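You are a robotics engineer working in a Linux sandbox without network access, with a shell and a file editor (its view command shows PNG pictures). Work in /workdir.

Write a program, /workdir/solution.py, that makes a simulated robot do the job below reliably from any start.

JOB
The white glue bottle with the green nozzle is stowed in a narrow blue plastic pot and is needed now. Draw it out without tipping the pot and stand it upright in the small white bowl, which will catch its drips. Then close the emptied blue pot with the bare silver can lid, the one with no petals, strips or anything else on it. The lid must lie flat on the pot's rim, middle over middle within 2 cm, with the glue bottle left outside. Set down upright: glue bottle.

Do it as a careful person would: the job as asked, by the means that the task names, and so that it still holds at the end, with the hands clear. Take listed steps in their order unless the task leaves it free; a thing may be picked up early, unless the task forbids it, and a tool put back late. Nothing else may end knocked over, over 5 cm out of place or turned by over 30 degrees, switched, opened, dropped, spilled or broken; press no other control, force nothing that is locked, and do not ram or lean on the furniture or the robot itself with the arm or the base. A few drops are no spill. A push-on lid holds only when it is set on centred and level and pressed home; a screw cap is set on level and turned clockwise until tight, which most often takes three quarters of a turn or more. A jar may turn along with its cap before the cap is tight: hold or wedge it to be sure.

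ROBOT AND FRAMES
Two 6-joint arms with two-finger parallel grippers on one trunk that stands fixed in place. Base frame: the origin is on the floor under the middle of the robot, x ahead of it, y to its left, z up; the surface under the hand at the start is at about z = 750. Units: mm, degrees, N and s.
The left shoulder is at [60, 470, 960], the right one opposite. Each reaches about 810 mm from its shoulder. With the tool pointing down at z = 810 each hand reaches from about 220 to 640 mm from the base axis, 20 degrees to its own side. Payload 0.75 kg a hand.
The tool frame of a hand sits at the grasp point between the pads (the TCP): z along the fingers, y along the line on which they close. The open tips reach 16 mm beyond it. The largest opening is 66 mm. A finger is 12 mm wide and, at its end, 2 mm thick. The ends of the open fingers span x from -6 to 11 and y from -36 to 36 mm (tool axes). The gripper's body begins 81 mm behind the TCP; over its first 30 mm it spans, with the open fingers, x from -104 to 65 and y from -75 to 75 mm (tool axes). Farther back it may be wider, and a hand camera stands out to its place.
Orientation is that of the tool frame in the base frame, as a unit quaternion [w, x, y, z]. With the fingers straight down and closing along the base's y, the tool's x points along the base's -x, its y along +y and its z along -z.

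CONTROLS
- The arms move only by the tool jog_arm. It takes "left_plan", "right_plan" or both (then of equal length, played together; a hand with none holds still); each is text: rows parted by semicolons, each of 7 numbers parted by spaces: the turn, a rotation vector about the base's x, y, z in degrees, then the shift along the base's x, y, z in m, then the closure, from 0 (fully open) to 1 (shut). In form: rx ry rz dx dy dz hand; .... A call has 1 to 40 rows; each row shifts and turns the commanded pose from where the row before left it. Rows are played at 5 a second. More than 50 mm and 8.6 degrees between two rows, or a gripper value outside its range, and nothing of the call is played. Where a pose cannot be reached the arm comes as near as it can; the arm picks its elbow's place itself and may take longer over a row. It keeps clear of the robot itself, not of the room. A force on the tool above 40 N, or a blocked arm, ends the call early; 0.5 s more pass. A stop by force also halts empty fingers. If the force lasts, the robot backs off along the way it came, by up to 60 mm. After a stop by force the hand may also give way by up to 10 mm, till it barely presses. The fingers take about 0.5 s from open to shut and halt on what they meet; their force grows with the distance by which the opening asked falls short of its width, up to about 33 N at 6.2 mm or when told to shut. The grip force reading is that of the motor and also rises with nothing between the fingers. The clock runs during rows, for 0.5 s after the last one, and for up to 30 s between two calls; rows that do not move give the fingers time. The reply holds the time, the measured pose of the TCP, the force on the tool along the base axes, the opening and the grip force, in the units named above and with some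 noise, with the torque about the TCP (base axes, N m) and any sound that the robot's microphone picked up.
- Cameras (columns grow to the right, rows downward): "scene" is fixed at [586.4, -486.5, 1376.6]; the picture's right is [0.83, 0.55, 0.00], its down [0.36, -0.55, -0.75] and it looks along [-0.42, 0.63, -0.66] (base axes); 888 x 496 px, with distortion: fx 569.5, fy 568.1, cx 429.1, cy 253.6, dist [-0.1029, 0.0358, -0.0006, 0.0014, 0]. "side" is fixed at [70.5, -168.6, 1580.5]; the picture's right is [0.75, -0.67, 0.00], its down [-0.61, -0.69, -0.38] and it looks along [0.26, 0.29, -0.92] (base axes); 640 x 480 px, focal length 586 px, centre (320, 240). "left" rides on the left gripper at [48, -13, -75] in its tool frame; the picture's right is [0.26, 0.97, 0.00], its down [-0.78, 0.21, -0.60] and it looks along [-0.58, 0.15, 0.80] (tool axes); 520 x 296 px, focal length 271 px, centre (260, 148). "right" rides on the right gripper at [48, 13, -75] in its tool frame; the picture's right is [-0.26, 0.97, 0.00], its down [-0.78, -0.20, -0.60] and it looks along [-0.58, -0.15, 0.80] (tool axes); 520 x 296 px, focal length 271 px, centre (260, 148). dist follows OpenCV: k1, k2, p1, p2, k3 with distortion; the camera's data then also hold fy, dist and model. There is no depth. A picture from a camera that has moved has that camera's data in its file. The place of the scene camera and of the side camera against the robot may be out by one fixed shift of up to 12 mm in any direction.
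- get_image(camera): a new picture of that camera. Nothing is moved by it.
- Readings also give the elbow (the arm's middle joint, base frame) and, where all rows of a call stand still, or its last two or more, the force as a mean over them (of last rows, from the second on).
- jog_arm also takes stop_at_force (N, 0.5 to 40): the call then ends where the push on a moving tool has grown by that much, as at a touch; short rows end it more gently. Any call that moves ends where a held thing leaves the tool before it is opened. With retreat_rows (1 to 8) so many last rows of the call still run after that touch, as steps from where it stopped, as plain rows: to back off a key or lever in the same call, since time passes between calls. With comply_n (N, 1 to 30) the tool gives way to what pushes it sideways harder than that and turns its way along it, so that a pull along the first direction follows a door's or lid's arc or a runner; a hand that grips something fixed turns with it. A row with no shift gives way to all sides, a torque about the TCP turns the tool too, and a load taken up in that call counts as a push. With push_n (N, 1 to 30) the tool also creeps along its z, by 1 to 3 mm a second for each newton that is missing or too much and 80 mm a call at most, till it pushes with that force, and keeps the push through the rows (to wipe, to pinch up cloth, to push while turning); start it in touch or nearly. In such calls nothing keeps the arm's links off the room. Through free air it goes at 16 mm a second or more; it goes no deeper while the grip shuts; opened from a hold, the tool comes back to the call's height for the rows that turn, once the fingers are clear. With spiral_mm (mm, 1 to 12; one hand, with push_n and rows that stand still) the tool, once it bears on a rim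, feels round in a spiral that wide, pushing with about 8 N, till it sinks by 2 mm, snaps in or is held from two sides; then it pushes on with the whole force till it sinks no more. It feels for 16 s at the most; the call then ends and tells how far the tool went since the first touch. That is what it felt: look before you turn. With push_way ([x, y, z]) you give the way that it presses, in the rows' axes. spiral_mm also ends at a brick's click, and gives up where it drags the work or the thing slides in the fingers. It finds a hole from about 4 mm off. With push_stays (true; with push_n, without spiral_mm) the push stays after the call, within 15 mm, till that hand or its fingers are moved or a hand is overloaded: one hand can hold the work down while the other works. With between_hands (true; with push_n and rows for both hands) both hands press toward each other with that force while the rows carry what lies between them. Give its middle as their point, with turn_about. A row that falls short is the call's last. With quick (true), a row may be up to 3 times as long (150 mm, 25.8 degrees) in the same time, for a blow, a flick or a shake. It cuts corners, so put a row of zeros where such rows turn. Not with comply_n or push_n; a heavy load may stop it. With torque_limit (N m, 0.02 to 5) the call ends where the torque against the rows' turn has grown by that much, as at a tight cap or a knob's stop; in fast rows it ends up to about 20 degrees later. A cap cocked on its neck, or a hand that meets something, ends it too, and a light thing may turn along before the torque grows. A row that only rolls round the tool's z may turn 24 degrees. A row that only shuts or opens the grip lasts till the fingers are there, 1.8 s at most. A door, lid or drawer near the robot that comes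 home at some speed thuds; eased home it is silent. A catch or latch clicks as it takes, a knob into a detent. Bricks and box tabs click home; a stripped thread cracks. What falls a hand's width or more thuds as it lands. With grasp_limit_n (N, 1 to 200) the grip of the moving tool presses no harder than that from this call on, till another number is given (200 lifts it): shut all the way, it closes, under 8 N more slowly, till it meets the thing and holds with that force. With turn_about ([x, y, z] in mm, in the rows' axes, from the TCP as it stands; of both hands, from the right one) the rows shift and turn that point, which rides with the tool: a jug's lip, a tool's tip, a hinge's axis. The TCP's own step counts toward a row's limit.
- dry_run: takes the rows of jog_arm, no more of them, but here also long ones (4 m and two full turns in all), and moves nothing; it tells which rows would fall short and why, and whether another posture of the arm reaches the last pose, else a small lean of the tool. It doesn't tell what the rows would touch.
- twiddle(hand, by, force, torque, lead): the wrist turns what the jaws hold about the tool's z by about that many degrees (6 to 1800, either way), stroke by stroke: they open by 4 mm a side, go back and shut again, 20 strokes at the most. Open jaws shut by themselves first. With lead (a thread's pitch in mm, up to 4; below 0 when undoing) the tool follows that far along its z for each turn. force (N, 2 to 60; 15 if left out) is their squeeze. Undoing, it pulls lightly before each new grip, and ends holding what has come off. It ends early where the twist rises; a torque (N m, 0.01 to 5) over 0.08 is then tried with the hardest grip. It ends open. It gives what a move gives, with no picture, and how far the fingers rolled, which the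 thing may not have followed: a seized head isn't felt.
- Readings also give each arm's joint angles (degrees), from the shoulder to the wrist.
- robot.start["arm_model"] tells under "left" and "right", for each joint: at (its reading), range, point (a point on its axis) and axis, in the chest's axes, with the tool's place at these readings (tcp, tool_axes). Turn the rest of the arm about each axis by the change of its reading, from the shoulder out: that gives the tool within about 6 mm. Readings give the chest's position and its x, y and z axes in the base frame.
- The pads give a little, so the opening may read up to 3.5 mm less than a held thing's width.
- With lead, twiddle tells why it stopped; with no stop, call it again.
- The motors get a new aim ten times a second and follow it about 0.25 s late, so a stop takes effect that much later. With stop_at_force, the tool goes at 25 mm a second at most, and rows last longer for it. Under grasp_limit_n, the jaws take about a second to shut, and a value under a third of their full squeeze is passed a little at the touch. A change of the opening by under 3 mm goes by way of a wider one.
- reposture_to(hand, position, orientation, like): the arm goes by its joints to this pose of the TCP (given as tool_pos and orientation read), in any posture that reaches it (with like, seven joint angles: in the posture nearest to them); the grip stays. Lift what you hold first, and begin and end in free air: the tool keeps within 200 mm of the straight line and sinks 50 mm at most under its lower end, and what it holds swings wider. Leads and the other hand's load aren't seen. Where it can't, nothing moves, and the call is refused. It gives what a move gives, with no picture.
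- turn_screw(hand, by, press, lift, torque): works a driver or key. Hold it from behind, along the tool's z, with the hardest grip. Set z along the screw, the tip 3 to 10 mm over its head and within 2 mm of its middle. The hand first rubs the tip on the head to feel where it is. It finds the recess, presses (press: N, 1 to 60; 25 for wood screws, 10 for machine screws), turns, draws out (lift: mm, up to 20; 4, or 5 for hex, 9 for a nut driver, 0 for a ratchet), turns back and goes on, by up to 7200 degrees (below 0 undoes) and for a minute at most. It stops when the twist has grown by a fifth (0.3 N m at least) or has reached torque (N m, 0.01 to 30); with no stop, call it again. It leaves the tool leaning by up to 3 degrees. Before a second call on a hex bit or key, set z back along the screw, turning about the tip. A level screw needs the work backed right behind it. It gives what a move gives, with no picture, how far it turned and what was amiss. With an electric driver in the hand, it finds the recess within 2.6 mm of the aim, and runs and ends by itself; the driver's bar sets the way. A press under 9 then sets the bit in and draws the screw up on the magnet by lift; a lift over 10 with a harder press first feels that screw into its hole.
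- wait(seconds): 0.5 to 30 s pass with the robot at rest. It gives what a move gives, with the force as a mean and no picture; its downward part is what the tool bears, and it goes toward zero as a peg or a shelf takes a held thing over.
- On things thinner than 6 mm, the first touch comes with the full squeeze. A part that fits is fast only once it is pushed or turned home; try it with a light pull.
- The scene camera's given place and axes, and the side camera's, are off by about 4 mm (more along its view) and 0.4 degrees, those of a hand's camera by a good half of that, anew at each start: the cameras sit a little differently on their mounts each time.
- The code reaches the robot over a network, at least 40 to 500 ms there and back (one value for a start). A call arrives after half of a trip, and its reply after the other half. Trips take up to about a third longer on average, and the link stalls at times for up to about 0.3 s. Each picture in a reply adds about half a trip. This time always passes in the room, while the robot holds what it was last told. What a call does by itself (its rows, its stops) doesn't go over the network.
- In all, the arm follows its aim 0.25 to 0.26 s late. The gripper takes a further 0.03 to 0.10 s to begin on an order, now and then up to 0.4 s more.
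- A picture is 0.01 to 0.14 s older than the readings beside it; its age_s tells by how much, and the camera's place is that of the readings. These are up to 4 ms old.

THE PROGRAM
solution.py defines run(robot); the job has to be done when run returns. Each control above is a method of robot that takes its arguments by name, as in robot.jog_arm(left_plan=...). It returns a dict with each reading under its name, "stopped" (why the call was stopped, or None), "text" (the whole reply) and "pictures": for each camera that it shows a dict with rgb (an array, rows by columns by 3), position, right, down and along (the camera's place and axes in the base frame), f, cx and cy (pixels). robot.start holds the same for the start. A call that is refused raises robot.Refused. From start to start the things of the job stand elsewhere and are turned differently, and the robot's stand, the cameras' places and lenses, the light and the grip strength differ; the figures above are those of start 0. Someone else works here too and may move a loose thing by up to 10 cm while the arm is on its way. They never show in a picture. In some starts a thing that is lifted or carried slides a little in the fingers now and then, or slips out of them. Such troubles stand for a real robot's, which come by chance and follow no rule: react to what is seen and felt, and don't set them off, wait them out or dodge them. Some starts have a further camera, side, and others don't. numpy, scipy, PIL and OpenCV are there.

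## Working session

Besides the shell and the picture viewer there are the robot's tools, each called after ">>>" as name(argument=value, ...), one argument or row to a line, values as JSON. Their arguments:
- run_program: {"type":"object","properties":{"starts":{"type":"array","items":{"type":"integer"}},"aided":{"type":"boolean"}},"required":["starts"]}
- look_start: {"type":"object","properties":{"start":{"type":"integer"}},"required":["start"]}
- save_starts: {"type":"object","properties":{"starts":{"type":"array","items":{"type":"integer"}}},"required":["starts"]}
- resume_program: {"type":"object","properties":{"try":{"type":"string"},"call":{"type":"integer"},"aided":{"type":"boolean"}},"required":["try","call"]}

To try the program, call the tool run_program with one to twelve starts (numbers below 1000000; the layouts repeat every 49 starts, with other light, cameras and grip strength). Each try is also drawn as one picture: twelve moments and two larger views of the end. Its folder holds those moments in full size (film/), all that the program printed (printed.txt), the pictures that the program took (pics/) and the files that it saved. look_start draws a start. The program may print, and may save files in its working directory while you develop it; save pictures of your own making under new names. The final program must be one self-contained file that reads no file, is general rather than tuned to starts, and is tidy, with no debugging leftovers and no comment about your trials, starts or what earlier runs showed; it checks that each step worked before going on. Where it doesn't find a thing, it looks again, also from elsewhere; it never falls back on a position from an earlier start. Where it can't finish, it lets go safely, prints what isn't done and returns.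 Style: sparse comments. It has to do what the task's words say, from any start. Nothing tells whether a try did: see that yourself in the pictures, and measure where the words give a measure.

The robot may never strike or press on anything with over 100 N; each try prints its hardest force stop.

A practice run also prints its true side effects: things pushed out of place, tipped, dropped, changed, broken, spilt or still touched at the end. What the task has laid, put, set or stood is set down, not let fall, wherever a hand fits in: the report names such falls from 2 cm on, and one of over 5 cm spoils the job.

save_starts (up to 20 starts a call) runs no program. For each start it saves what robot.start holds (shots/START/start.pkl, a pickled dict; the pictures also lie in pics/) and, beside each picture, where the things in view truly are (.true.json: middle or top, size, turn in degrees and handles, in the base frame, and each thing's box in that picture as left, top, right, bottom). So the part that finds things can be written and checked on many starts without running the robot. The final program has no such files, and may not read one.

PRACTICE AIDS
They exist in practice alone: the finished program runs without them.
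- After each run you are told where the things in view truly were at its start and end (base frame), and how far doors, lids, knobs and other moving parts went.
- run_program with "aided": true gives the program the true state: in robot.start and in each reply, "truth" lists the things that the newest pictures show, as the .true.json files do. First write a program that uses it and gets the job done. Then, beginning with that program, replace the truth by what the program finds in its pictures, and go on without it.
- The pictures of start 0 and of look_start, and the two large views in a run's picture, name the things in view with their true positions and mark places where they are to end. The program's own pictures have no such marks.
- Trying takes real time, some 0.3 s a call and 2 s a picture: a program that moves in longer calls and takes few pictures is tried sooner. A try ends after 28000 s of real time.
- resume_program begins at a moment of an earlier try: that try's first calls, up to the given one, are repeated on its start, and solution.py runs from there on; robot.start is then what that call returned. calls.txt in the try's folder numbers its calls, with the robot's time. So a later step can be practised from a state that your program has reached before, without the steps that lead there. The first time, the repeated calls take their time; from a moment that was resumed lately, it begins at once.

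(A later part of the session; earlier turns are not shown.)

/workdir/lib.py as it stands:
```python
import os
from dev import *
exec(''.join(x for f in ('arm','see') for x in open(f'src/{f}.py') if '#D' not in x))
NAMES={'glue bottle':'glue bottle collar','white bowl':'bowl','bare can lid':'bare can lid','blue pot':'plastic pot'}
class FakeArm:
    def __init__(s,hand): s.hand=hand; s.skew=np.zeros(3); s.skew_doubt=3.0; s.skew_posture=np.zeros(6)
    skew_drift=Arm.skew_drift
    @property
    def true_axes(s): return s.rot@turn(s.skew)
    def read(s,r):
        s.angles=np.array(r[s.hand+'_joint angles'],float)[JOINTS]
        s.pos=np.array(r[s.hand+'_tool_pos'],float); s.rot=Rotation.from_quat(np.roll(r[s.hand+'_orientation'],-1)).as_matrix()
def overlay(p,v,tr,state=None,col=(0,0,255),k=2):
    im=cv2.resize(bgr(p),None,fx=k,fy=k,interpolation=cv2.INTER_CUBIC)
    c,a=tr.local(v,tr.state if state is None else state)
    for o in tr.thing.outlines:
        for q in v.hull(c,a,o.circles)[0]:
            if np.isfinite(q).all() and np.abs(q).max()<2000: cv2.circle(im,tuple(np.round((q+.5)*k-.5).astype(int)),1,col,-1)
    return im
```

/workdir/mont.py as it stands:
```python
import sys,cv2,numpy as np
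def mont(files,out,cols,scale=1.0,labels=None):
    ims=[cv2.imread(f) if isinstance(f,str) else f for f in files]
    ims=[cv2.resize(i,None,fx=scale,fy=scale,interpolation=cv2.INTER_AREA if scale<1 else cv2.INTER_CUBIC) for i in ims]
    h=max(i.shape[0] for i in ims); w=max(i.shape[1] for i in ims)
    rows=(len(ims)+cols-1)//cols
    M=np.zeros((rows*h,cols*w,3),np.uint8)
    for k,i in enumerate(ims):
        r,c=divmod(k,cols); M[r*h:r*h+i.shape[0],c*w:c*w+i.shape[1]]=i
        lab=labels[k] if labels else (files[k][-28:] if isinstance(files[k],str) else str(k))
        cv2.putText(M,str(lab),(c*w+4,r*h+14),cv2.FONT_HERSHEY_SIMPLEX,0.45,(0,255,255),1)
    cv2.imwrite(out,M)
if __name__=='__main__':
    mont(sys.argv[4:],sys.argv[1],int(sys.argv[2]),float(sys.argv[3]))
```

```bash
cd /workdir && cat src/job.py
```

```text
# Points in the tool frame: the left camera, what it looks at from afar, a held collar, the fingertips, a held lid's middle.
EYE = np.array([48.0, -13.0, -75.0])
SIGHT = EYE + 330 * np.array([-0.57, 0.09, 0.82])
PAD = np.array([2.5, 0.0, 8.0])
TIPS = np.array([3.0, 0.0, 16.0])
HELD_LID = TIPS + [0, 0, 34]
FOOT, BOWL_DEPTH = 111.0, 30.0
COLLAR_GRIP = 1 - 23.5 / 66
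STATIONS = [(400, 60, 1040), (310, 230, 1040), (360, -110, 1040), (480, 200, 1040)]
LEVEL_POSTURES = [(10, 33, 125, -80, -79, 100), (10, 33, 125, 100, 79, -80)]
# Pixels of the left camera that the fingers and a held bottle cover.
FINGERS = [[(0, 105), (224, 70), (208, 150), (180, 296), (0, 296)],
           [(296, 82), (420, 145), (520, 160), (520, 296), (290, 296), (286, 160)],
           (258, 112) + 52 * RAYS]
# The underside of the right hand as it holds the lid, and the lid's edge.
HAND = np.array([(x, y, z) for z in (-81, -111) for x, y in ((-25, -75), (0, -75), (25, -75), (-104, -25), (-65, -25), (65, -8))]
                + [(x, y, z) for z in (-150, -200) for x, y in ((-35, 0), (0, -35), (35, 0))]
                + [(65, -8, -55), (35, -8, -55), (0, -30, 0), (0, -50, -40)]
                + [HELD_LID + 47.5 * np.array([x, 0, z]) for x, z in RAYS[::3]])


def facing(place, pitch=55):
    """Axes for the left hand at a place, turned a little from its shoulder's bearing to spare the wrist's limit."""
    return tool_axes(np.degrees(np.arctan2(place[1] - 470, place[0] - 60)) + 17, pitch, 180)


def apart(one, other):
    return np.linalg.norm(one[..., :2] - other[..., :2], axis=-1)


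def clearance(points, obstacles):
    """The least gap between points and upright cylinders, each given as place, radius and top."""
    return min(np.maximum(apart(points, place) - radius, points[..., 2] - top).min() for place, radius, top in obstacles)


class Job:
    def __init__(self, robot):
        self.robot = robot
        self.left, self.right = Arm(robot, "left"), Arm(robot, "right")
        self.fixed = [camera for camera in ("scene", "side") if camera in robot.start["pictures"]]
        self.places = {}
        self.foot = self.right_shift = None

    @property
    def has_bottle(self):
        return self.left.closure >= COLLAR_GRIP and self.left.width > 25

    @property
    def has_lid(self):
        return self.right.closure == 1 and self.right.width > 0.15

    def look(self, camera):
        view = View(self.robot.get_image(camera=camera)["pictures"][camera])
        if camera == "left" and self.has_bottle:
            view.hide(FINGERS)
        return view

    def approach(self, track, offset, axes, tip, within):
        """Line a point of the tool up with a tracked thing, looking anew after each move."""
        arm = track.arm
        for _ in range(6):
            arm.go(track.place + offset, axes, 12, within / 2 + 0.5, tip)
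            if not track.update(self.look(arm.hand), 0.4):
                raise Trouble("the %s was lost from sight" % track.thing.name)
            note("  miss", arm.point(tip) - track.place - offset)  #D
            if np.linalg.norm(arm.point(tip) - track.place - offset) < within:
                return
        raise Trouble("the hand won't line up with the %s" % track.thing.name)

    def survey(self, station):
        place = np.array(station, float)
        self.left.rise(place[2] - 50)
        self.left.go(place, facing(place), 35, 20)
        return [self.look(camera) for camera in [*self.fixed, "left"]]

    def guesses(self, thing, views):
        """The likeliest places of a thing in views of the whole table, best first."""
        evidence = pooled(thing, views)
        if thing.name in self.places:
            evidence *= np.where(apart(AREA, self.places[thing.name]) < 140, 1, 0.6)
        if thing is LID:
            evidence[apart(AREA, self.places[BOWL.name]) < 75] = 0
        found = []
        while len(found) < 2 and evidence.max() > thing.hint:
            found.append(np.r_[AREA[np.unravel_index(evidence.argmax(), evidence.shape)], thing.height])
            note("survey", thing.name, found[-1], "%.2f" % evidence.max())  #D
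            evidence[apart(AREA, found[-1]) < 60] = 0
        return found

    def take_stock(self, *things):
        views = self.survey(STATIONS[0])
        for thing in things:
            for guess in self.guesses(thing, views)[:1]:
                self.places[thing.name] = guess

    def locate(self, thing, inspect):
        """Look closely where the thing is thought to be, then wherever fresh views from other sides suggest it."""
        fresh = (guess for station in STATIONS for guess in self.guesses(thing, self.survey(station)))
        for guess in chain([self.places[thing.name]] if thing.name in self.places else [], fresh):
            track = inspect(thing, guess)
            if track:
                self.places[thing.name] = guess
                return track
            note("guess", thing.name, guess, "failed")  #D
        raise Lost("the %s can't be found" % thing.name)

    def inspect_from_above(self, thing, guess):
        arm, spot = self.left, np.r_[guess[:2], 985]
        if self.has_bottle:
            spot += facing(guess) @ [0, -90, 0] - 55 * unit(facing(guess)[:, 2] * [1, 1, 0])
        if not arm.reaches(spot, facing(spot)):
            return None
        arm.rise(spot[2])
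        arm.go(spot, facing(spot), 25, 10)
        track = Track(arm, thing, np.r_[guess[:2], thing.height], [20, 20, 15])
        return track if track.update(self.look("left"), thing.proof) and abs(track.place[2] - thing.height) < 25 else None

    def stands_in_bowl(self, bottle):
        bowl = Track(self.left, BOWL, bottle.place - (FOOT - BOWL_DEPTH) * UP, [8, 8, 5])
        found = bowl.update(self.look("left"))
        note("stands", found, bottle.place - bowl.place)  #D
        return found and apart(bottle.place, bowl.place) < 16

    def take_bottle(self, bottle):
        arm, axes = self.left, facing(bottle.place)
        for height, within in ((55, 7), (22, 3), (0, 2)):
            self.approach(bottle, height * UP, axes, PAD, within)
        self.foot = arm.true_axes.T @ (bottle.place - FOOT * UP - arm.pos)
        note("grip", self.foot)  #D
        arm.grip(0.45, COLLAR_GRIP)
        if not self.has_bottle or arm.width > 31:
            arm.grip(0)
            raise Trouble("the fingers missed the bottle's collar")
        note("gripped", arm.width)  #D
        arm.go(arm.pos + 115 * UP, arm.true_axes, 4, 10)
        note("lifted", arm.width)  #D

    def set_bottle(self, place):
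        arm, axes = self.left, facing(place)
        arm.go(np.r_[place[:2], arm.point(self.foot)[2]], axes, 20, 15, self.foot)
        bowl = Track(arm, BOWL, place, [8, 8, 6])
        for height, within in ((22, 6), (-8, 3)):
            self.approach(bowl, height * UP, axes, self.foot, within)
        for _ in range(3):
            touched = arm.lower(40 + arm.point(self.foot)[2] - bowl.place[2] + 10)
            if arm.point(self.foot)[2] < bowl.place[2] - 22:
                break
        else:
            touched = False
        note("down", arm.point(self.foot) - bowl.place)  #D
        if not (touched and self.has_bottle):
            raise Trouble("the bottle didn't come to rest in the bowl")
        self.places[BOTTLE.name] = self.places[BOWL.name]
        arm.grip(0.5, 0)

    def stand_bottle(self):
        failure = Trouble("the bottle won't stay upright in the bowl")
        self.take_stock(BOTTLE, BOWL)
        bowl = self.locate(BOWL, self.inspect_from_above)
        self.approach(bowl, 140 * UP, facing(bowl.place), PAD, 15)
        for attempt in range(7):
            try:
                if self.has_bottle:
                    bowl = self.locate(BOWL, self.inspect_from_above)
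                else:
                    self.left.grip(0)
                    bottle = self.locate(BOTTLE, self.inspect_from_above)
                    if attempt and self.stands_in_bowl(bottle):
                        return
                    self.places.setdefault(POT.name, np.r_[self.places[BOTTLE.name][:2], POT.height])
                    self.take_bottle(bottle)
                self.set_bottle(bowl.place)
            except Lost:
                raise
            except Trouble as trouble:
                note("TROUBLE", trouble)  #D
                failure = trouble
        raise failure

    def watch_pot(self, thing, guess):
        """Settle the left hand's camera where it sees the pot and the room above it."""
        arm, axes = self.left, facing(guess, 25)
        if not arm.reaches(guess - axes @ SIGHT, axes):
            return None
        arm.rise(1040)
        pot = None
        for beyond in (50, -50, 0):
            arm.go(pot.place if pot else guess, axes, 25, 8, SIGHT + [0, beyond, beyond])
            pot = pot or Track(arm, thing, guess, [20, 20, 8])
            if not pot.update(self.look("left"), thing.proof):
                return None
        return pot

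    def lid_over(self, pot, view, offset, spread):
        """The lid as the watching camera sees it near this offset from the pot's rim."""
        self.left.skew_doubt = 0.05
        lid = Track(self.left, LID, pot.place + offset, spread, 5)
        if not lid.update(view, 0.4):
            raise Trouble("the lid doesn't show at the pot")
        return lid

    def check_pot(self, pot, lid, view):
        view.hide([view.hull(*lid.local(view, lid.state), [(52, 0)])[0]])
        if not pot.update(view, 0.35):
            raise Trouble("the pot is no longer where it was")

    def resting_offset(self, pot, lid, height):
        """Where the lid is against the pot if it lies so far above the rim; that spares judging its distance."""
        eye = self.left.point(EYE)
        return eye + (lid.place - eye) * (pot.place[2] + height - eye[2]) / (lid.place[2] - eye[2]) - pot.place

    def inspect_lid(self, thing, guess):
        arm, axes = self.right, tool_axes(75, 15, 90)
        spot = guess - 130 * heading(75) + 70 * heading(165) + 150 * UP
        arm.rise(spot[2])
        if arm.true_axes[2, 1] > 0.8 and arm.reaches(spot, axes):
            arm.go(spot, axes, 25, 10)
        elif not arm.swing_to(spot, axes, LEVEL_POSTURES):
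            return None
        lid = Track(arm, thing, guess, [20, 20, 15])
        return lid if lid.update(self.look("right"), thing.proof) and abs(lid.place[2] - thing.height) < 28 else None

    def take_lid(self, lid):
        """Pinch the lid's overhanging edge, a little high, so that it is lifted rather than pressed down."""
        arm, axes = self.right, tool_axes(75, 5, 90)
        grasp = 7 * UP - (HELD_LID - TIPS)[2] * heading(75)
        arm.grip(0.5)
        for back, aside, up, within in ((55, 50, 60, 12), (35, 30, 18, 5), (26, 0, 0, 3)):
            self.approach(lid, grasp - back * heading(75) + aside * heading(165) + up * UP, axes, TIPS, within)
        self.right_shift = lid.place - self.places[LID.name]
        arm.go(lid.place + grasp, axes, 6, 2, TIPS)
        note("pinch", arm.point(TIPS) - lid.place - grasp)  #D
        arm.grip(0.8, 1, 1)
        if not self.has_lid:
            arm.grip(0.5)
            arm.go(lid.place + grasp - 30 * heading(75), axes, 10, 5, TIPS)
            raise Trouble("the fingers missed the lid")
        note("pinched", arm.width)  #D

    def plan_carry(self, start, goal):
        """An azimuth, pitch and carrying height that keep lid and hand clear of the jar, the bowl and the bottle."""
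        jar, bowl = self.places[LID.name], self.places[BOWL.name]
        obstacles = [(jar, 28, LID.height), (bowl, 50, BOWL.height), (bowl, 28, BOTTLE.height), (bowl, 12, BOTTLE.height + 40)]
        options = []
        for azimuth, pitch, height in product(range(20, 135, 10), (4, 10), (100, 160)):
            axes = tool_axes(azimuth, pitch, 90)
            if all(self.right.reaches(goal + up * UP - tool_axes(azimuth + 5, pitch, 90) @ HELD_LID, tool_axes(azimuth + 5, pitch, 90))
                   for up in (0, height)):
                poses = [(goal, axes), (goal - 30 * heading(azimuth), axes)]
                poses += [(start + part * (goal - start) + height * UP, tool_axes(75 + part * (azimuth - 75), pitch, 90))
                          for part in np.linspace(0, 1, 10)]
                gap = clearance(np.array([middle + (HAND - HELD_LID) @ rot.T for middle, rot in poses]), obstacles)
                options.append((min(gap, 35) - 0.2 * abs(azimuth - 85) - 0.8 * pitch - 0.1 * height, gap, azimuth, pitch, height))
        if not options:
            raise Trouble("the pot is out of the right hand's reach")
        note("plan", np.array(max(options)))  #D
        return max(options)[2:]

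    def set_lid(self, pot):
        arm = self.right
        start, goal = np.r_[self.places[LID.name][:2], POT.height], self.places[POT.name]
        azimuth, pitch, height = self.plan_carry(start, goal)
        axes, wanted = tool_axes(azimuth, pitch, 90), -7 * heading(azimuth)
        arm.go(start + self.right_shift + height * UP, arm.true_axes, 8, 10, HELD_LID)
        for up in sorted({height, 100}, reverse=True):
            arm.go(goal + self.right_shift + wanted + up * UP, axes, 15, 10, HELD_LID)
        view = self.look("left")
        lid = self.lid_over(pot, view, wanted + 100 * UP, [15, 15, 10])
        self.check_pot(pot, lid, view)
        offset = lid.place - pot.place
        note("  offset", offset)  #D
        for up, within in ((100, 15), (45, 8), (22, 4)):
            for _ in range(5):
                if apart(offset, wanted) < within and offset[2] < up + 20 - (up < 100) * 12:
                    break
                before = arm.pos
                arm.go(arm.pos + wanted + up * UP - offset, axes, 10, 2)
                offset = self.lid_over(pot, self.look("left"), offset + arm.pos - before, [4, 4, 4]).place - pot.place
                note("  offset", offset)  #D
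        for _ in range(4):
            before = arm.pos
            if not arm.lower(50) or not self.has_lid:
                raise Trouble("the lid didn't come to rest on the pot")
            lid = self.lid_over(pot, self.look("left"), offset + arm.pos - before, [4, 4, 4])
            offset = lid.place - pot.place
            miss = (wanted - self.resting_offset(pot, lid, 1 + 0.4 * pitch)) * [1, 1, 0]
            note("liddown", offset, miss)  #D
            if np.linalg.norm(miss) < 6.5 and miss @ heading(azimuth) > -4.5:
                break
            before = arm.pos
            arm.go(arm.pos + 12 * UP, axes, 10, 4)
            arm.go(before + miss + 12 * UP, axes, 10, 1.5)
            offset = offset + arm.pos - before
        arm.grip(0.8, 0.5)
        arm.go(arm.pos - 32 * heading(azimuth), arm.true_axes, 8, 5)
        arm.rise(arm.pos[2] + 130)

    def check_lid(self, pot):
        view = self.look("left")
        lid = self.lid_over(pot, view, np.zeros(3), [8, 8, 6])
        self.check_pot(pot, lid, view)
        offset = self.resting_offset(pot, lid, 1)
        note("closes", offset, lid.place - pot.place, lid.axis * 57)  #D
        if np.linalg.norm(offset) > 16 or abs(lid.place[2] - pot.place[2]) > 22 or lid.axis[2] < np.cos(np.radians(9)):
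            raise Trouble("the lid doesn't lie flat on the middle of the pot")

    def close_pot(self):
        self.take_stock(POT, LID)
        for attempt in range(4):
            try:
                if self.has_lid:
                    self.right.rise(LID.height + 120)
                    self.right.go(self.places[LID.name] + self.right_shift + 120 * UP, tool_axes(75, 5, 90), 15, 15, HELD_LID)
                    pot = self.locate(POT, self.watch_pot)
                else:
                    lid = self.locate(LID, self.inspect_lid)
                    pot = self.locate(POT, self.watch_pot)
                    self.take_lid(lid)
                self.set_lid(pot)
                return self.check_lid(pot)
            except Lost:
                raise
            except Trouble as trouble:
                note("TROUBLE", trouble)  #D
                failure = trouble
        raise failure

    def get_ready(self):
        self.right.go(np.array([330.0, -380, 1050]), tool_axes(20, 90, 0), 40, 20)
        place = np.array(STATIONS[0], float)
        if not self.left.swing_to(place, facing(place), [(46, 30, 60, -14, 53, -150)]):
            raise Trouble("the left arm can't turn its camera to the table")

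    def work(self):
        self.get_ready()
        self.stand_bottle()
        self.close_pot()


def run(robot):
    job = Job(robot)
    try:
        job.work()
    except (Trouble, robot.Refused) as trouble:
        print("Not done:", trouble)
```

```bash
cd /workdir && cat src/see.py; cat src/rec.py
```

```text
TABLE = 750.0
RAYS = np.array([heading(angle)[:2] for angle in np.arange(0, 360, 9)])

# An outline is the hull of circles (radius, height above the thing's place), seen as a step in one colour layer.
# A thing is looked at closely where the pooled evidence reaches its hint, and believed where it scores its proof.
# A tint is what a layer should read on circles of the thing's surface; without it the score falls to its floor.
Outline = namedtuple("Outline", "circles layer step margin")
Tint = namedtuple("Tint", "circles layer none full floor")
Thing = namedtuple("Thing", "name height hint proof outlines tints")
BOTTLE = Thing("glue bottle", 865.0, 0.12, 0.45,
               [Outline([(8.6, 9), (2.5, 34)], "green", 0.25, 2.2), Outline([(14, 8), (14, -8)], "cream", 0.15, 2.0)],
               [Tint([(3, 15)], "green", 0.1, 0.3, 0)])
BOWL = Thing("white bowl", 787.0, 0.25, 0.6, [Outline([(49.5, 0), (36, -28)], "pale", 0.3, 4.0)],
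             [Tint([(45, 0)], "pale", 0.25, 0.45, 0), Tint([(39, -5)], "groove", 0.12, 0.05, 0.5)])
LID = Thing("bare can lid", 836.0, 0.3, 0.55, [Outline([(47.5, 0)], "pale", 0.12, 3.5)],
            [Tint([(12, 0), (27, 0), (40, 0)], "plain", 0.6, 0.8, 0), Tint([(38.5, 0)], "groove", 0.03, 0.1, 0.55)])
POT = Thing("blue pot", 842.0, 0.08, 0.42, [Outline([(31.5, 0), (30, -91)], "blue", 0.3, 3.0)],
            [Tint([(30, -7), (28, -84)], "blue", 0.05, 0.3, 0)])


class View:
    """One picture, split into colour layers, with its camera."""

    def __init__(self, picture):
        self.origin = np.array(picture["position"], float)
        self.axes = turn(turn_of(np.array([picture[axis] for axis in ("right", "down", "along")])))
        self.focal = np.array([picture["f"], picture.get("fy") or picture["f"]])
        self.middle = np.array([picture["cx"], picture["cy"]]) - 0.5
        self.dist = list(picture.get("dist", [0.0] * 5))
        rgb = cv2.GaussianBlur(picture["rgb"].astype(np.float32), (0, 0), 0.7) / 255
        lit = rgb[(rgb.min(2) > 0.12) & (rgb.max(2) < 0.9)]
        cast = np.median(lit / lit[:, 1:2], axis=0) if len(lit) else np.ones(3, np.float32)
        rgb = np.minimum(rgb / cast, 1 / cast.max())
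        low, high = rgb.min(2), rgb.max(2)
        red, green, blue = np.log(rgb + 0.03).transpose(2, 0, 1)
        self.layers = {
            "green": green - np.maximum(red, blue),
            "cream": (red + green) / 2 - 0.7 * blue - 0.8 * np.maximum(green - red - 0.1, 0),
            "blue": np.clip(blue - red, 0, 0.9) * (blue - green > 0.2 * (blue - red)),
            "plain": (low + 0.05) / (high + 0.05),
            "pale": cv2.morphologyEx(np.maximum(low - 0.7 * (high - low), 0.1), cv2.MORPH_CLOSE, np.ones((5, 5))),
            "groove": cv2.dilate(cv2.morphologyEx(low, cv2.MORPH_BLACKHAT, np.ones((7, 7))) / (low + 0.05), np.ones((3, 3))),
        }
        self.share = 1.0

    def hide(self, polygons):
        """Leave out parts of the picture; things are then scored by the share of them that can show."""
        hidden = np.zeros(self.layers["pale"].shape, np.uint8)
        for polygon in polygons:
            cv2.fillPoly(hidden, [np.round(polygon).astype(np.int32)], 1)
        self.layers = {name: np.where(hidden, np.nan, layer) for name, layer in self.layers.items()}
        self.share = 0.35

    def local(self, places, axes):
        return (places - self.origin) @ self.axes.T, axes @ self.axes.T

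    def pixels(self, flat):
        k1, k2, p1, p2, k3 = self.dist
        x, y = flat[..., :1], flat[..., 1:]
        square = np.minimum(x * x + y * y, 1.5)
        bent = flat * (1 + square * (k1 + square * (k2 + square * k3)) + 2 * (p1 * y + p2 * x)) + square * [p2, p1]
        return bent * self.focal + self.middle

    def sample(self, layer, pixels):
        """A layer's values at these pixels; nan outside the picture."""
        return ndimage.map_coordinates(self.layers[layer], np.nan_to_num(pixels.T[::-1], nan=-9), order=1, cval=np.nan).T

    def hull(self, centres, axes, circles, normals=None):
        """Pixels and outward normals round the hull of some circles, for poses in the camera's frame."""
        square = lambda vector: vector[..., :, None] * vector[..., None, :]
        best = None
        for radius, height in circles:
            dual = radius ** 2 * (np.eye(3) - square(axes)) - square(centres + height * axes)
            dual = dual / dual[..., 2:, 2:]
            shape = square(dual[..., :2, 2]) - dual[..., :2, :2]
            if normals is None:
                size = np.trace(shape, axis1=-2, axis2=-1) + np.sqrt(np.abs(np.linalg.det(shape)))
                normals = unit(size[..., None, None] * RAYS - RAYS @ shape)
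            reach = normals @ shape
            points = dual[..., None, :2, 2] + reach / np.sqrt(np.abs((reach * normals).sum(-1, keepdims=True)) + 1e-12)
            best = points if best is None else np.where(((points - best) * normals).sum(-1, keepdims=True) > 0, points, best)
        return self.pixels(best), normals

    def score(self, thing, centres, axes):
        """How well the picture shows the thing at each of these poses, from 0 to 1."""
        mean = lambda values: np.nansum(values, 1) / np.maximum(np.isfinite(values).sum(1), self.share * values.shape[1])
        axes = np.broadcast_to(axes, centres.shape)
        across = unit(np.cross(axes, [0.6, 0.8, 0.05]))
        ring = RAYS[::4] @ np.stack([across, np.cross(axes, across)], 1)
        scores = (centres[:, 2] > 60).astype(float)
        for tint in thing.tints:
            spots = np.hstack([(centres + height * axes)[:, None] + radius * ring for radius, height in tint.circles])
            values = self.sample(tint.layer, self.pixels(spots[..., :2] / np.maximum(spots[..., 2:], 1)))
            shown = np.clip((values - tint.none) / (tint.full - tint.none), 0, 1)
            scores *= tint.floor + (1 - tint.floor) * np.nansum(shown, 1) / np.maximum(np.isfinite(shown).sum(1), 2)
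        keep = scores > 0.25
        edges = 0.0
        for outline in thing.outlines:
            points, normals = self.hull(centres[keep], axes[keep], outline.circles)
            margin = normals * np.maximum(outline.margin * self.focal[0] / centres[keep, 2], 1.5)[:, None, None]
            step = self.sample(outline.layer, points - margin) - self.sample(outline.layer, points + margin)
            edges = edges + mean(np.tanh(step / outline.step)) / len(thing.outlines)
        scores[keep] *= np.maximum(edges, 0)
        return np.where(keep, scores, 0)

    def edges(self, outline, centre, axis, reach):
        """The strongest step near each point of an outline: pixels, normals and weights."""
        points, normals = self.hull(centre, axis, outline.circles)
        reach = max(reach * outline.margin * self.focal[0] / centre[2], 2.5)
        offsets = np.arange(-reach - 2, reach + 2.1, 0.25)
        profile = self.sample(outline.layer, points[:, None] + offsets[:, None] * normals[:, None])
        steps = np.nan_to_num(profile[:, :-16] - profile[:, 16:]).clip(0) / outline.step
        offsets = offsets[8:-8]
        peak = (steps * np.exp(-0.5 * (offsets / reach) ** 2)).argmax(1)
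        strength = steps[np.arange(len(steps)), peak]
        crest = (steps - 0.7 * strength[:, None]).clip(0) * (np.abs(offsets - offsets[peak, None]) < 2.5) + 1e-9
        return points + normals * (crest @ offsets / crest.sum(1))[:, None], normals, np.tanh(strength) ** 2


STEP = 4.0
AREA = np.stack(np.meshgrid(np.arange(170, 660, STEP), np.arange(-380, 420, STEP), indexing="ij"), -1)


def pooled(thing, views):
    """Evidence for the thing over the table. The last view is a hand's, whose aim is the most in doubt."""
    places = np.dstack([AREA, np.full(AREA.shape[:2], thing.height)]).reshape(-1, 3)
    total = np.zeros(AREA.shape[:2])
    for view, doubt in zip(views, [10] * (len(views) - 1) + [25]):
        scores = view.score(thing, *view.local(places, UP)).reshape(total.shape) ** 2
        fall = -0.1 * (np.arange(-3 * doubt, 3 * doubt + 1, STEP) / doubt) ** 2
        for axis in (fall[:, None], fall[None]):
            scores = ndimage.grey_dilation(scores, structure=axis, mode="constant")
        total += scores
    return total


class Track:
    """A thing's place and lean as one hand sees it, together with that hand's true turn against its readings."""

    def __init__(self, arm, thing, place, spread, lean=0.3):
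        self.arm, self.thing = arm, thing
        self.state = np.r_[place, 0.0, 0.0, arm.skew]
        self.doubt = min(np.hypot(arm.skew_doubt, arm.skew_drift(arm.skew_posture)), 3.0)
        self.cover = np.diag(np.r_[np.broadcast_to(spread, 3), lean, lean, np.full(3, self.doubt)] ** 2)
        self.seen_from, self.posture = arm.pos, arm.angles
        self.score = 0.0

    @property
    def place(self):
        return self.state[:3]

    @property
    def axis(self):
        return turn([*self.state[3:5], 0])[:, 2]

    def local(self, view, states):
        undo = turn(-states[..., 5:] @ self.arm.rot.T)
        axes = turn(states[..., 3:6] * [1, 1, 0])[..., 2]
        carry = lambda vectors: np.einsum("...ij,...j->...i", undo, vectors)
        return view.local(self.arm.pos + carry(states[..., :3] - self.arm.pos), carry(axes))

    def refine(self, view, state, cover):
        """Fit the outlines to the edges near them. Blur and shading may widen or shift each by part of a pixel."""
        outlines = self.thing.outlines
        prior = block_diag(np.linalg.inv(cover), np.eye(3 * len(outlines)) / 0.7 ** 2)
        mean = np.r_[self.state, np.zeros(3 * len(outlines))]
        guess = np.r_[state, mean[8:]]
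        for reach in (2.0, 1.5, 1.0, 0.7):
            found = [view.edges(outline, *self.local(view, guess[:8]), reach) for outline in outlines]
            bias = block_diag(*[np.c_[np.ones(len(normals)), normals] for _, normals, _ in found])
            for _ in range(3):
                poses = self.local(view, guess[:8] + 0.05 * np.eye(9, 8, -1))
                miss = np.hstack([((view.hull(*poses, outline.circles, normals)[0] - points) * normals).sum(-1)
                                  for outline, (points, normals, _) in zip(outlines, found)])
                slope = np.c_[(miss[1:] - miss[0]).T / 0.05, bias]
                miss = miss[0] + bias @ guess[8:]
                weighed = slope.T * np.hstack([edge[2] for edge in found]) / (1 + (miss / reach / 1.5) ** 2) ** 2
                sure = weighed @ slope + prior
                guess = guess - np.linalg.solve(sure, weighed @ miss + prior @ (guess - mean))
        return guess[:8], np.linalg.inv(sure)[:8, :8]

    def search(self, view, cover):
        """The best fit among poses drawn round the present estimate: score, state and covariance."""
        root = np.linalg.cholesky(cover)
        draws = np.random.default_rng(0).normal(size=(8000, 8)) * np.linspace(0.3, 1.8, 8000)[:, None]
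        states = self.state + draws @ root.T
        rate = lambda states: view.score(self.thing, *self.local(view, states))
        odd = lambda states: 0.004 * (np.linalg.solve(root, (states - self.state).T) ** 2).sum(0)
        fits = [self.refine(view, states[best], cover) for best in np.argsort(odd(states) - rate(states))[:6]]
        states = np.array([fit[0] for fit in fits])
        scores = rate(states)
        best = np.argmax(scores - odd(states))
        return scores[best], *fits[best]

    def update(self, view, enough=0.45):
        """Take in a picture; False if the thing doesn't show about where it should be."""
        way = np.linalg.norm(self.arm.pos - self.seen_from)
        drift = lambda shift, skew: self.cover + np.diag(np.r_[np.full(3, shift), 0, 0, np.full(3, skew)] ** 2)
        score, state, cover = self.search(view, drift(0.6 + 0.015 * way, self.arm.skew_drift(self.posture)))
        if score < 0.85:
            wider = self.search(view, drift(10.0, min(self.doubt, 2.0)))
            if wider[0] > score + 0.1:
                score, state, cover = wider
        self.score = score
        note("  see", self.arm.hand, self.thing.name, "%.2f" % score, state, "way %.0f" % way)  #D
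        self.arm.robot.log[-1][2].setdefault("fits", []).append((self.thing.name, state, score))  #D
        if score < enough:
            return False
        self.state, self.cover, self.seen_from, self.posture = state, cover, self.arm.pos, self.arm.angles
        self.arm.skew, self.arm.skew_posture = state[5:], self.posture
        self.arm.skew_doubt = 0.5 + np.sqrt(np.diag(cover)[5:].mean())
        return True


import pickle as _pickle
_run = run
_notes = open('notes.txt', 'w')
def note(*a):
    print('#%d' % (len(_REC[0].log) - 1) if _REC else '', *a, file=_notes, flush=True)
_REC = []
class _Rec:
    def __init__(s, robot):
        s._r = robot; s.start = robot.start; s.Refused = robot.Refused; s.log = [('start', {}, robot.start)]; s.last = {}; s.truth = {}; s.notes = {}
        s._note(robot.start)
    def _note(s, r):
        for t in r.get('truth') or []:
            if t['name'] in ('glue bottle', 'plastic pot', 'bowl', 'bare can lid', 'bead jar', 'glue bottle collar'):
                s.truth[t['name']] = t
                key = (tuple(t['centre']), t['tilt'])
                old = s.last.get(t['name'])
                if t['name'] != 'glue bottle collar' and (old is None or np.abs(np.array(old[0]) - key[0]).max() > 1 or abs(old[1] - key[1]) > 1):
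                    note('      TRUE', t['name'], t['centre'], 'tilt', t['tilt'], 'yaw', t['yaw']); s.last[t['name']] = key
    def __getattr__(s, name):
        f = getattr(s._r, name)
        def call(**k):
            r = f(**k); s.log.append((name, k, r)); s._note(r)
            if 'sound' in r['text'] or 'heard' in r['text']: note('      SOUND', len(s.log) - 1, [l for l in r['text'].split('\n') if 'sound' in l or 'heard' in l])
            if r.get('stopped'): note('      STOP', len(s.log) - 1, r['stopped'])
            return r
        return call
def run(robot):
    np.set_printoptions(precision=1, suppress=True, linewidth=200)
    rec = _Rec(robot); _REC.append(rec)
    try: _run(rec)
    finally:
        for _, _, r in rec.log:
            for p in (r.get('pictures') or {}).values():
                if 'rgb' in p and not isinstance(p['rgb'], bytes): p['rgb'] = cv2.imencode('.png', p['rgb'])[1].tobytes()
        _pickle.dump(rec.log, open('log.pkl', 'wb'))
```

```bash
cd /workdir && ls runs | tail -20; cat rep.py; cat dev.py; cat fits.py; cat runs/015_start3/notes.txt 2>/dev/null | head -120
```

```text
012_start3
012_start4
012_start5
012_start8
012_start9
013_start3
014_start14
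014_start2
014_start3
014_start4
015_start15
015_start16
015_start17
015_start18
015_start19
015_start20
015_start21
015_start22
015_start3
015_start4
"""compact report of runs: python rep.py 012 [more]"""
import sys,re,glob,pickle,numpy as np
np.set_printoptions(precision=0,suppress=True,linewidth=200)
def truths(log):
    T={};out=[]
    for n,k,r in log:
        for t in r.get('truth') or []: T[t['name']]=t
        out.append(dict(T))
    return out
I=lambda v:'('+','.join('%d'%round(x) for x in v)+')'
def rep(run):
    log=pickle.load(open(run+'/log.pkl','rb'));TT=truths(log);notes=open(run+'/notes.txt').read().split('\n')
    c=lambda i,n:np.array(TT[i][n]['centre'],float)
    out=run.split('start')[-1].rjust(3);mins={};seen=set()
    aided='glue bottle' in TT[-1]
    for l in notes:
        m=re.match(r'#(\d+) +(\S+)(.*)',l)
        if not m: continue
        i,w,rest=int(m[1]),m[2],m[3]
        if w=='see':
            q=re.match(r' (\w+) (.*?) (\d\.\d\d)',rest);mins.setdefault(q[1][0]+q[2].split()[-1],[]).append(float(q[3]))
        if w in('TROUBLE','STOP','guess') and out.count('[')<7:
            rest=rest.replace('stopped in ','').replace('the ','').replace(' hand','');out+=f' [{i}{rest[:40]}]'
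        if not aided: continue
        if w=='lifted': out+=f" t{TT[i]['glue bottle']['tilt']}"
        if w=='liddown': out+=f" ld{I((c(i,'bare can lid')-c(i,'plastic pot'))[:2])}"
        if w=='plan': out+=' plan'+I([float(x) for x in rest.strip(' []').split()][1:])
        if w=='down':
            col,b=c(i,'glue bottle collar'),c(i,'glue bottle');out+=f" foot{I((col+(b-col)*111/53-c(i,'bowl'))[:2])}"
    if aided:
        e=len(log)-1;T=TT[e]
        out+=f" END bot{I(c(e,'glue bottle')-c(e,'bowl'))}t{T['glue bottle']['tilt']} lid{I(c(e,'bare can lid')-c(e,'plastic pot'))}t{T['bare can lid']['tilt']}"
        for n in('plastic pot','bowl','bead jar'):
            first=next(t[n] for t in TT if n in t);d=np.linalg.norm(c(e,n)-first['centre']);y=(T[n]['yaw']-first['yaw']+180)%360-180
            if d>5 or abs(y)>8 or T[n]['tilt']>2: out+=f" {n.split()[-1]}:{d:.0f}mm,{y:.0f}deg,t{T[n]['tilt']}"
    out+=' | '+' '.join(f'{k}{sorted(v)[1 if k=="lbowl" and len(v)>1 else 0]:.2f}'.replace('0.','.') for k,v in mins.items())
    print(out)
if __name__=='__main__':
  for p in sys.argv[1:]:
    for run in sorted(glob.glob(f'runs/{p}*'),key=lambda r:int(r.split('start')[-1])): rep(run)
import pickle, glob, json, cv2, numpy as np
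from mont import mont
np.set_printoptions(precision=1,suppress=True,linewidth=200)
def load(run):
    log=pickle.load(open(glob.glob(f'runs/{run}*/log.pkl')[0] if not run.startswith('runs') else run+'/log.pkl','rb'))
    for _,_,r in log:
        for p in (r.get('pictures') or {}).values():
            if isinstance(p['rgb'],bytes): p['rgb']=cv2.imdecode(np.frombuffer(p['rgb'],np.uint8),1)
    return log
def shots(log):
    """(index, camera, picture, last readings, truth)"""
    rd=log[0][2];T={}
    for i,(n,k,r) in enumerate(log):
        if 'left_tool_pos' in r: rd=r
        for t in r.get('truth') or []: T[t['name']]=t
        if n=='get_image': yield i,k['camera'],r['pictures'][k['camera']],rd,dict(T)
def bgr(p): return np.ascontiguousarray(p['rgb'][...,::-1])
def tagged(runs,tags,cam=None):
    """(start label, index, tag, camera, picture, readings, truth) for pictures with these tags"""
    for run in runs:
        log=load(run)
        for i,c,p,rd,T in shots(log):
            t=log[i][2].get('tag')
            if t in tags and cam in (None,c): yield run.split('start')[-1],i,t,c,p,rd,T
R9=[f'runs/009_start{s}' for s in (2,4,5,6,7,8,9,10,11,12,13,14)]
"""python fits.py out cols scale run:idx ... overlays the logged fits"""
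from lib import *
import sys
TH={t.name:t for t in (BOTTLE,BOWL,LID,POT)}
def fit_im(log,i,k=2):
    rd=next(r for n,_,r in log[i::-1] if 'left_tool_pos' in r);cam=log[i][1]['camera'];p=log[i][2]['pictures'][cam]
    im=cv2.resize(bgr(p),None,fx=k,fy=k,interpolation=cv2.INTER_CUBIC);lab=''
    for name,state,score in log[i][2].get('fits',[]):
        arm=FakeArm(cam);arm.read(rd);v=View(p);tr=Track(arm,TH[name],state[:3],1);c,a=tr.local(v,state)
        for o in tr.thing.outlines:
            for q in v.hull(c,a,o.circles)[0]:
                if np.isfinite(q).all() and np.abs(q).max()<2000: cv2.circle(im,tuple(np.round((q+.5)*k-.5).astype(int)),2,(0,0,255),-1)
        lab+=f' {name.split()[-1]} {score:.2f}'
    return im,lab
if __name__=='__main__':
    ims=[];labs=[];logs={}
    for a in sys.argv[3:]:
        run,idx=a.split(':');log=logs.setdefault(run,None) or load('runs/'+run);logs[run]=log
        for i in idx.split(','):
            im,lab=fit_im(log,int(i));ims.append(im);labs.append(run.split('start')[-1]+'#'+i+lab)
    mont(ims,'v/a.png',int(sys.argv[1]),float(sys.argv[2]),labs)
       TRUE glue bottle [520.0, -10.0, 812.0] tilt 0 yaw -90.0
       TRUE bare can lid [430.0, -210.0, 836.0] tilt 0 yaw -90.0
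       TRUE plastic pot [520.0, -10.0, 796.0] tilt 0 yaw -90.0
       TRUE bowl [313.0, 139.0, 769.0] tilt 0 yaw 110.0
       TRUE bead jar [430.0, -210.0, 792.0] tilt 0 yaw -90.0
#6 survey glue bottle [518. -16. 865.] 0.99
#6 survey white bowl [306. 136. 787.] 1.48
#6 survey white bowl [366. 136. 787.] 0.30
#8   see left white bowl 0.88 [312.4 137.7 791.8   0.   -0.   -0.4  -0.3  -0.3] way 0
#10   see left white bowl 0.82 [313.9 139.5 791.3   0.    0.    0.   -0.1   0. ] way 48
#10   miss [-3.2 -1.3  0.1]
#14   see left glue bottle 0.75 [521.2 -11.1 859.6   0.   -0.   -0.3  -0.1  -0.2] way 0
#17   see left glue bottle 0.82 [521.8 -10.3 860.    0.    0.    0.1   0.2  -0. ] way 63
#17   miss [-0.4 -1.3  1.5]
#20   see left glue bottle 0.75 [521.6 -10.  862.3   0.    0.    0.1   0.   -0. ] way 34
#20   miss [ 0.7 -1.2 -1.7]
#22   see left glue bottle 0.80 [521.6  -9.8 864.    0.   -0.   -0.4  -0.   -0.3] way 21
#22   miss [-0.1 -0.1 -2. ]
#22 grip [-59.7  -1.4  97.6]
#24 gripped 28.5
#25       TRUE glue bottle [520.0, -9.0, 910.0] tilt 0 yaw -82.0
#25 lifted 26.8
#26       TRUE glue bottle [311.0, 140.0, 909.0] tilt 0 yaw -87.0
#27       TRUE glue bottle [310.0, 139.0, 859.0] tilt 0 yaw -87.0
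#28   see left white bowl 0.68 [313.8 138.7 791.    0.    0.   -0.2  -0.1  -0.1] way 50
#28   miss [-1.   1.2  0.3]
#29       TRUE glue bottle [310.0, 139.0, 827.0] tilt 0 yaw -88.0
#30   see left white bowl 0.92 [313.7 139.5 790.4   0.    0.   -0.1  -0.2  -0. ] way 32
#30   miss [-0.9  0.4 -1. ]
#31       TRUE glue bottle [310.0, 139.0, 823.0] tilt 0 yaw -88.0
#32       TRUE glue bottle [311.0, 137.0, 821.0] tilt 0 yaw -88.0
#33       TRUE glue bottle [310.0, 138.0, 818.0] tilt 0 yaw -88.0
#34       TRUE glue bottle [310.0, 138.0, 816.0] tilt 0 yaw -88.0
#37       TRUE glue bottle [312.0, 136.0, 815.0] tilt 1 yaw -88.0
#39       TRUE glue bottle [313.0, 134.0, 815.0] tilt 2 yaw -88.0
#40       TRUE bowl [314.0, 137.0, 769.0] tilt 1 yaw 110.0
#41       TRUE glue bottle [315.0, 132.0, 815.0] tilt 3 yaw -88.0
#41 down [ 10.5 -11.9 -20.7]
#41 TROUBLE the bottle didn't come to rest in the bowl
#42       TRUE glue bottle [316.0, 133.0, 914.0] tilt 3 yaw -88.0
#43       TRUE glue bottle [315.0, 241.0, 916.0] tilt 6 yaw -77.0
#44   see left white bowl 0.87 [313.8 140.2 791.7  -0.    0.   -0.1  -0.6   0.4] way 0
#45       TRUE glue bottle [306.0, 143.0, 913.0] tilt 6 yaw -87.0
#46       TRUE glue bottle [306.0, 143.0, 859.0] tilt 6 yaw -87.0
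#47   see left white bowl 0.66 [314.1 139.3 791.2   0.    0.    0.2  -0.7   0.5] way 54
#47   miss [-1.5  1.7  0.3]
#48       TRUE glue bottle [309.0, 143.0, 829.0] tilt 6 yaw -87.0
#49       TRUE glue bottle [307.0, 142.0, 829.0] tilt 6 yaw -87.0
#50   see left white bowl 0.93 [314.  139.5 790.7   0.    0.    0.2  -0.8   0.5] way 31
#50   miss [-0.5  0.3 -0.1]
#51       TRUE glue bottle [307.0, 141.0, 825.0] tilt 5 yaw -87.0
#52       TRUE glue bottle [306.0, 143.0, 821.0] tilt 6 yaw -87.0
#53       TRUE glue bottle [308.0, 142.0, 821.0] tilt 5 yaw -87.0
#54       TRUE glue bottle [308.0, 141.0, 819.0] tilt 5 yaw -87.0
#55       TRUE glue bottle [308.0, 140.0, 817.0] tilt 5 yaw -87.0
#56       TRUE bowl [312.0, 139.0, 769.0] tilt 0 yaw 111.0
#58       TRUE glue bottle [310.0, 138.0, 816.0] tilt 5 yaw -87.0
#60       TRUE glue bottle [311.0, 136.0, 816.0] tilt 6 yaw -87.0
#61       TRUE bowl [313.0, 137.0, 769.0] tilt 1 yaw 111.0
#61 down [  8.7  -9.1 -21.2]
#61 TROUBLE the bottle didn't come to rest in the bowl
#62       TRUE glue bottle [311.0, 136.0, 918.0] tilt 6 yaw -87.0
#63       TRUE glue bottle [313.0, 241.0, 915.0] tilt 9 yaw -76.0
#64   see left white bowl 0.83 [312.  140.6 789.7  -0.    0.   -0.   -0.9   0.7] way 0
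#65       TRUE glue bottle [302.0, 144.0, 915.0] tilt 9 yaw -87.0
#66       TRUE glue bottle [302.0, 144.0, 857.0] tilt 9 yaw -87.0
#67   see left white bowl 0.66 [312.3 140.2 790.4   0.    0.    0.   -1.    0.7] way 58
#67   miss [-1.2  0.5 -2.3]
#68       TRUE glue bottle [302.0, 142.0, 830.0] tilt 8 yaw -87.0
#69   see left white bowl 0.86 [313.1 139.8 790.4  -0.   -0.    0.1  -0.9   0.7] way 27
#69   miss [-1.5 -0.4  0.7]
#70       TRUE glue bottle [302.0, 143.0, 827.0] tilt 8 yaw -87.0
#71       TRUE glue bottle [302.0, 142.0, 824.0] tilt 8 yaw -87.0
#72       TRUE glue bottle [302.0, 143.0, 822.0] tilt 8 yaw -87.0
#72       TRUE bowl [311.0, 139.0, 769.0] tilt 0 yaw 110.0
#73       TRUE glue bottle [303.0, 142.0, 819.0] tilt 8 yaw -87.0
#73       TRUE bowl [310.0, 140.0, 770.0] tilt 3 yaw 110.0
#75       TRUE glue bottle [303.0, 141.0, 817.0] tilt 8 yaw -87.0
#76       TRUE glue bottle [304.0, 139.0, 816.0] tilt 7 yaw -87.0
#76       TRUE bowl [309.0, 141.0, 769.0] tilt 0 yaw 110.0
#78       TRUE glue bottle [305.0, 137.0, 816.0] tilt 9 yaw -88.0
#80 down [  8.  -10.8 -20.9]
#80 TROUBLE the bottle didn't come to rest in the bowl
#81       TRUE glue bottle [305.0, 136.0, 919.0] tilt 10 yaw -88.0
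#82       TRUE glue bottle [307.0, 244.0, 920.0] tilt 13 yaw -77.0
#83   see left white bowl 0.73 [309.2 142.9 789.8  -0.    0.   -0.   -0.7   0.7] way 0
#84       TRUE glue bottle [294.0, 147.0, 921.0] tilt 13 yaw -87.0
#85       TRUE glue bottle [295.0, 150.0, 859.0] tilt 13 yaw -87.0
#86   see left white bowl 0.51 [309.4 142.5 790.6  -0.   -0.    0.   -0.9   0.8] way 62
#86   miss [-0.6  1.7 -1.7]
#87       TRUE glue bottle [296.0, 147.0, 831.0] tilt 13 yaw -88.0
#87       TRUE bowl [307.0, 143.0, 769.0] tilt 0 yaw 108.0
#88   see left white bowl 0.72 [305.3 146.  790.5   0.    0.   -0.1  -1.9   1.1] way 28
#88   miss [ 2.9 -3.7  0.3]
#89       TRUE glue bottle [294.0, 150.0, 829.0] tilt 12 yaw -87.0
#89       TRUE bowl [304.0, 145.0, 769.0] tilt 0 yaw 106.0
#90   see left white bowl 0.76 [303.1 147.3 790.5   0.    0.   -0.1  -1.6   0.5] way 5
#90   miss [ 3.6 -2.8 -0.9]
#91       TRUE glue bottle [290.0, 152.0, 830.0] tilt 12 yaw -87.0
#91       TRUE bowl [302.0, 148.0, 769.0] tilt 0 yaw 106.0
#92   see left white bowl 0.65 [302.6 148.5 790.3   0.    0.   -0.   -0.8   0.9] way 4
#92   miss [ 2.1 -2.2 -0.2]
#93       TRUE glue bottle [289.0, 154.0, 830.0] tilt 13 yaw -87.0
#93       TRUE bowl [300.0, 150.0, 769.0] tilt 0 yaw 105.0
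#94   see left white bowl 0.67 [301.8 149.6 790.3   0.    0.   -0.4  -0.1   0.9] way 1
#94   miss [ 2.2 -2.6  0.1]
#96       TRUE glue bottle [287.0, 155.0, 831.0] tilt 13 yaw -87.0
#96   see left white bowl 0.77 [301.3 150.3 790.4   0.    0.   -0.6   0.5   1.1] way 2
#96   miss [ 1.5 -2.8  1. ]
#97       TRUE glue bottle [287.0, 158.0, 830.0] tilt 14 yaw -87.0
#97       TRUE bowl [296.0, 154.0, 769.0] tilt 0 yaw 105.0
#98   see left white bowl 0.69 [298.9 151.  790.5   0.    0.   -0.5   0.9  -0.1] way 3
#98   miss [ 2.2 -0.9 -0.8]
#99       TRUE glue bottle [287.0, 160.0, 826.0] tilt 14 yaw -86.0
#99       TRUE bowl [295.0, 156.0, 769.0] tilt 0 yaw 103.0
#100       TRUE glue bottle [287.0, 157.0, 824.0] tilt 14 yaw -87.0
#100       TRUE bowl [293.0, 157.0, 769.0] tilt 0 yaw 103.0
#101       TRUE glue bottle [287.0, 159.0, 821.0] tilt 14 yaw -87.0
#102       TRUE glue bottle [288.0, 157.0, 819.0] tilt 14 yaw -87.0
#103       TRUE glue bottle [289.0, 157.0, 817.0] tilt 14 yaw -86.0
```

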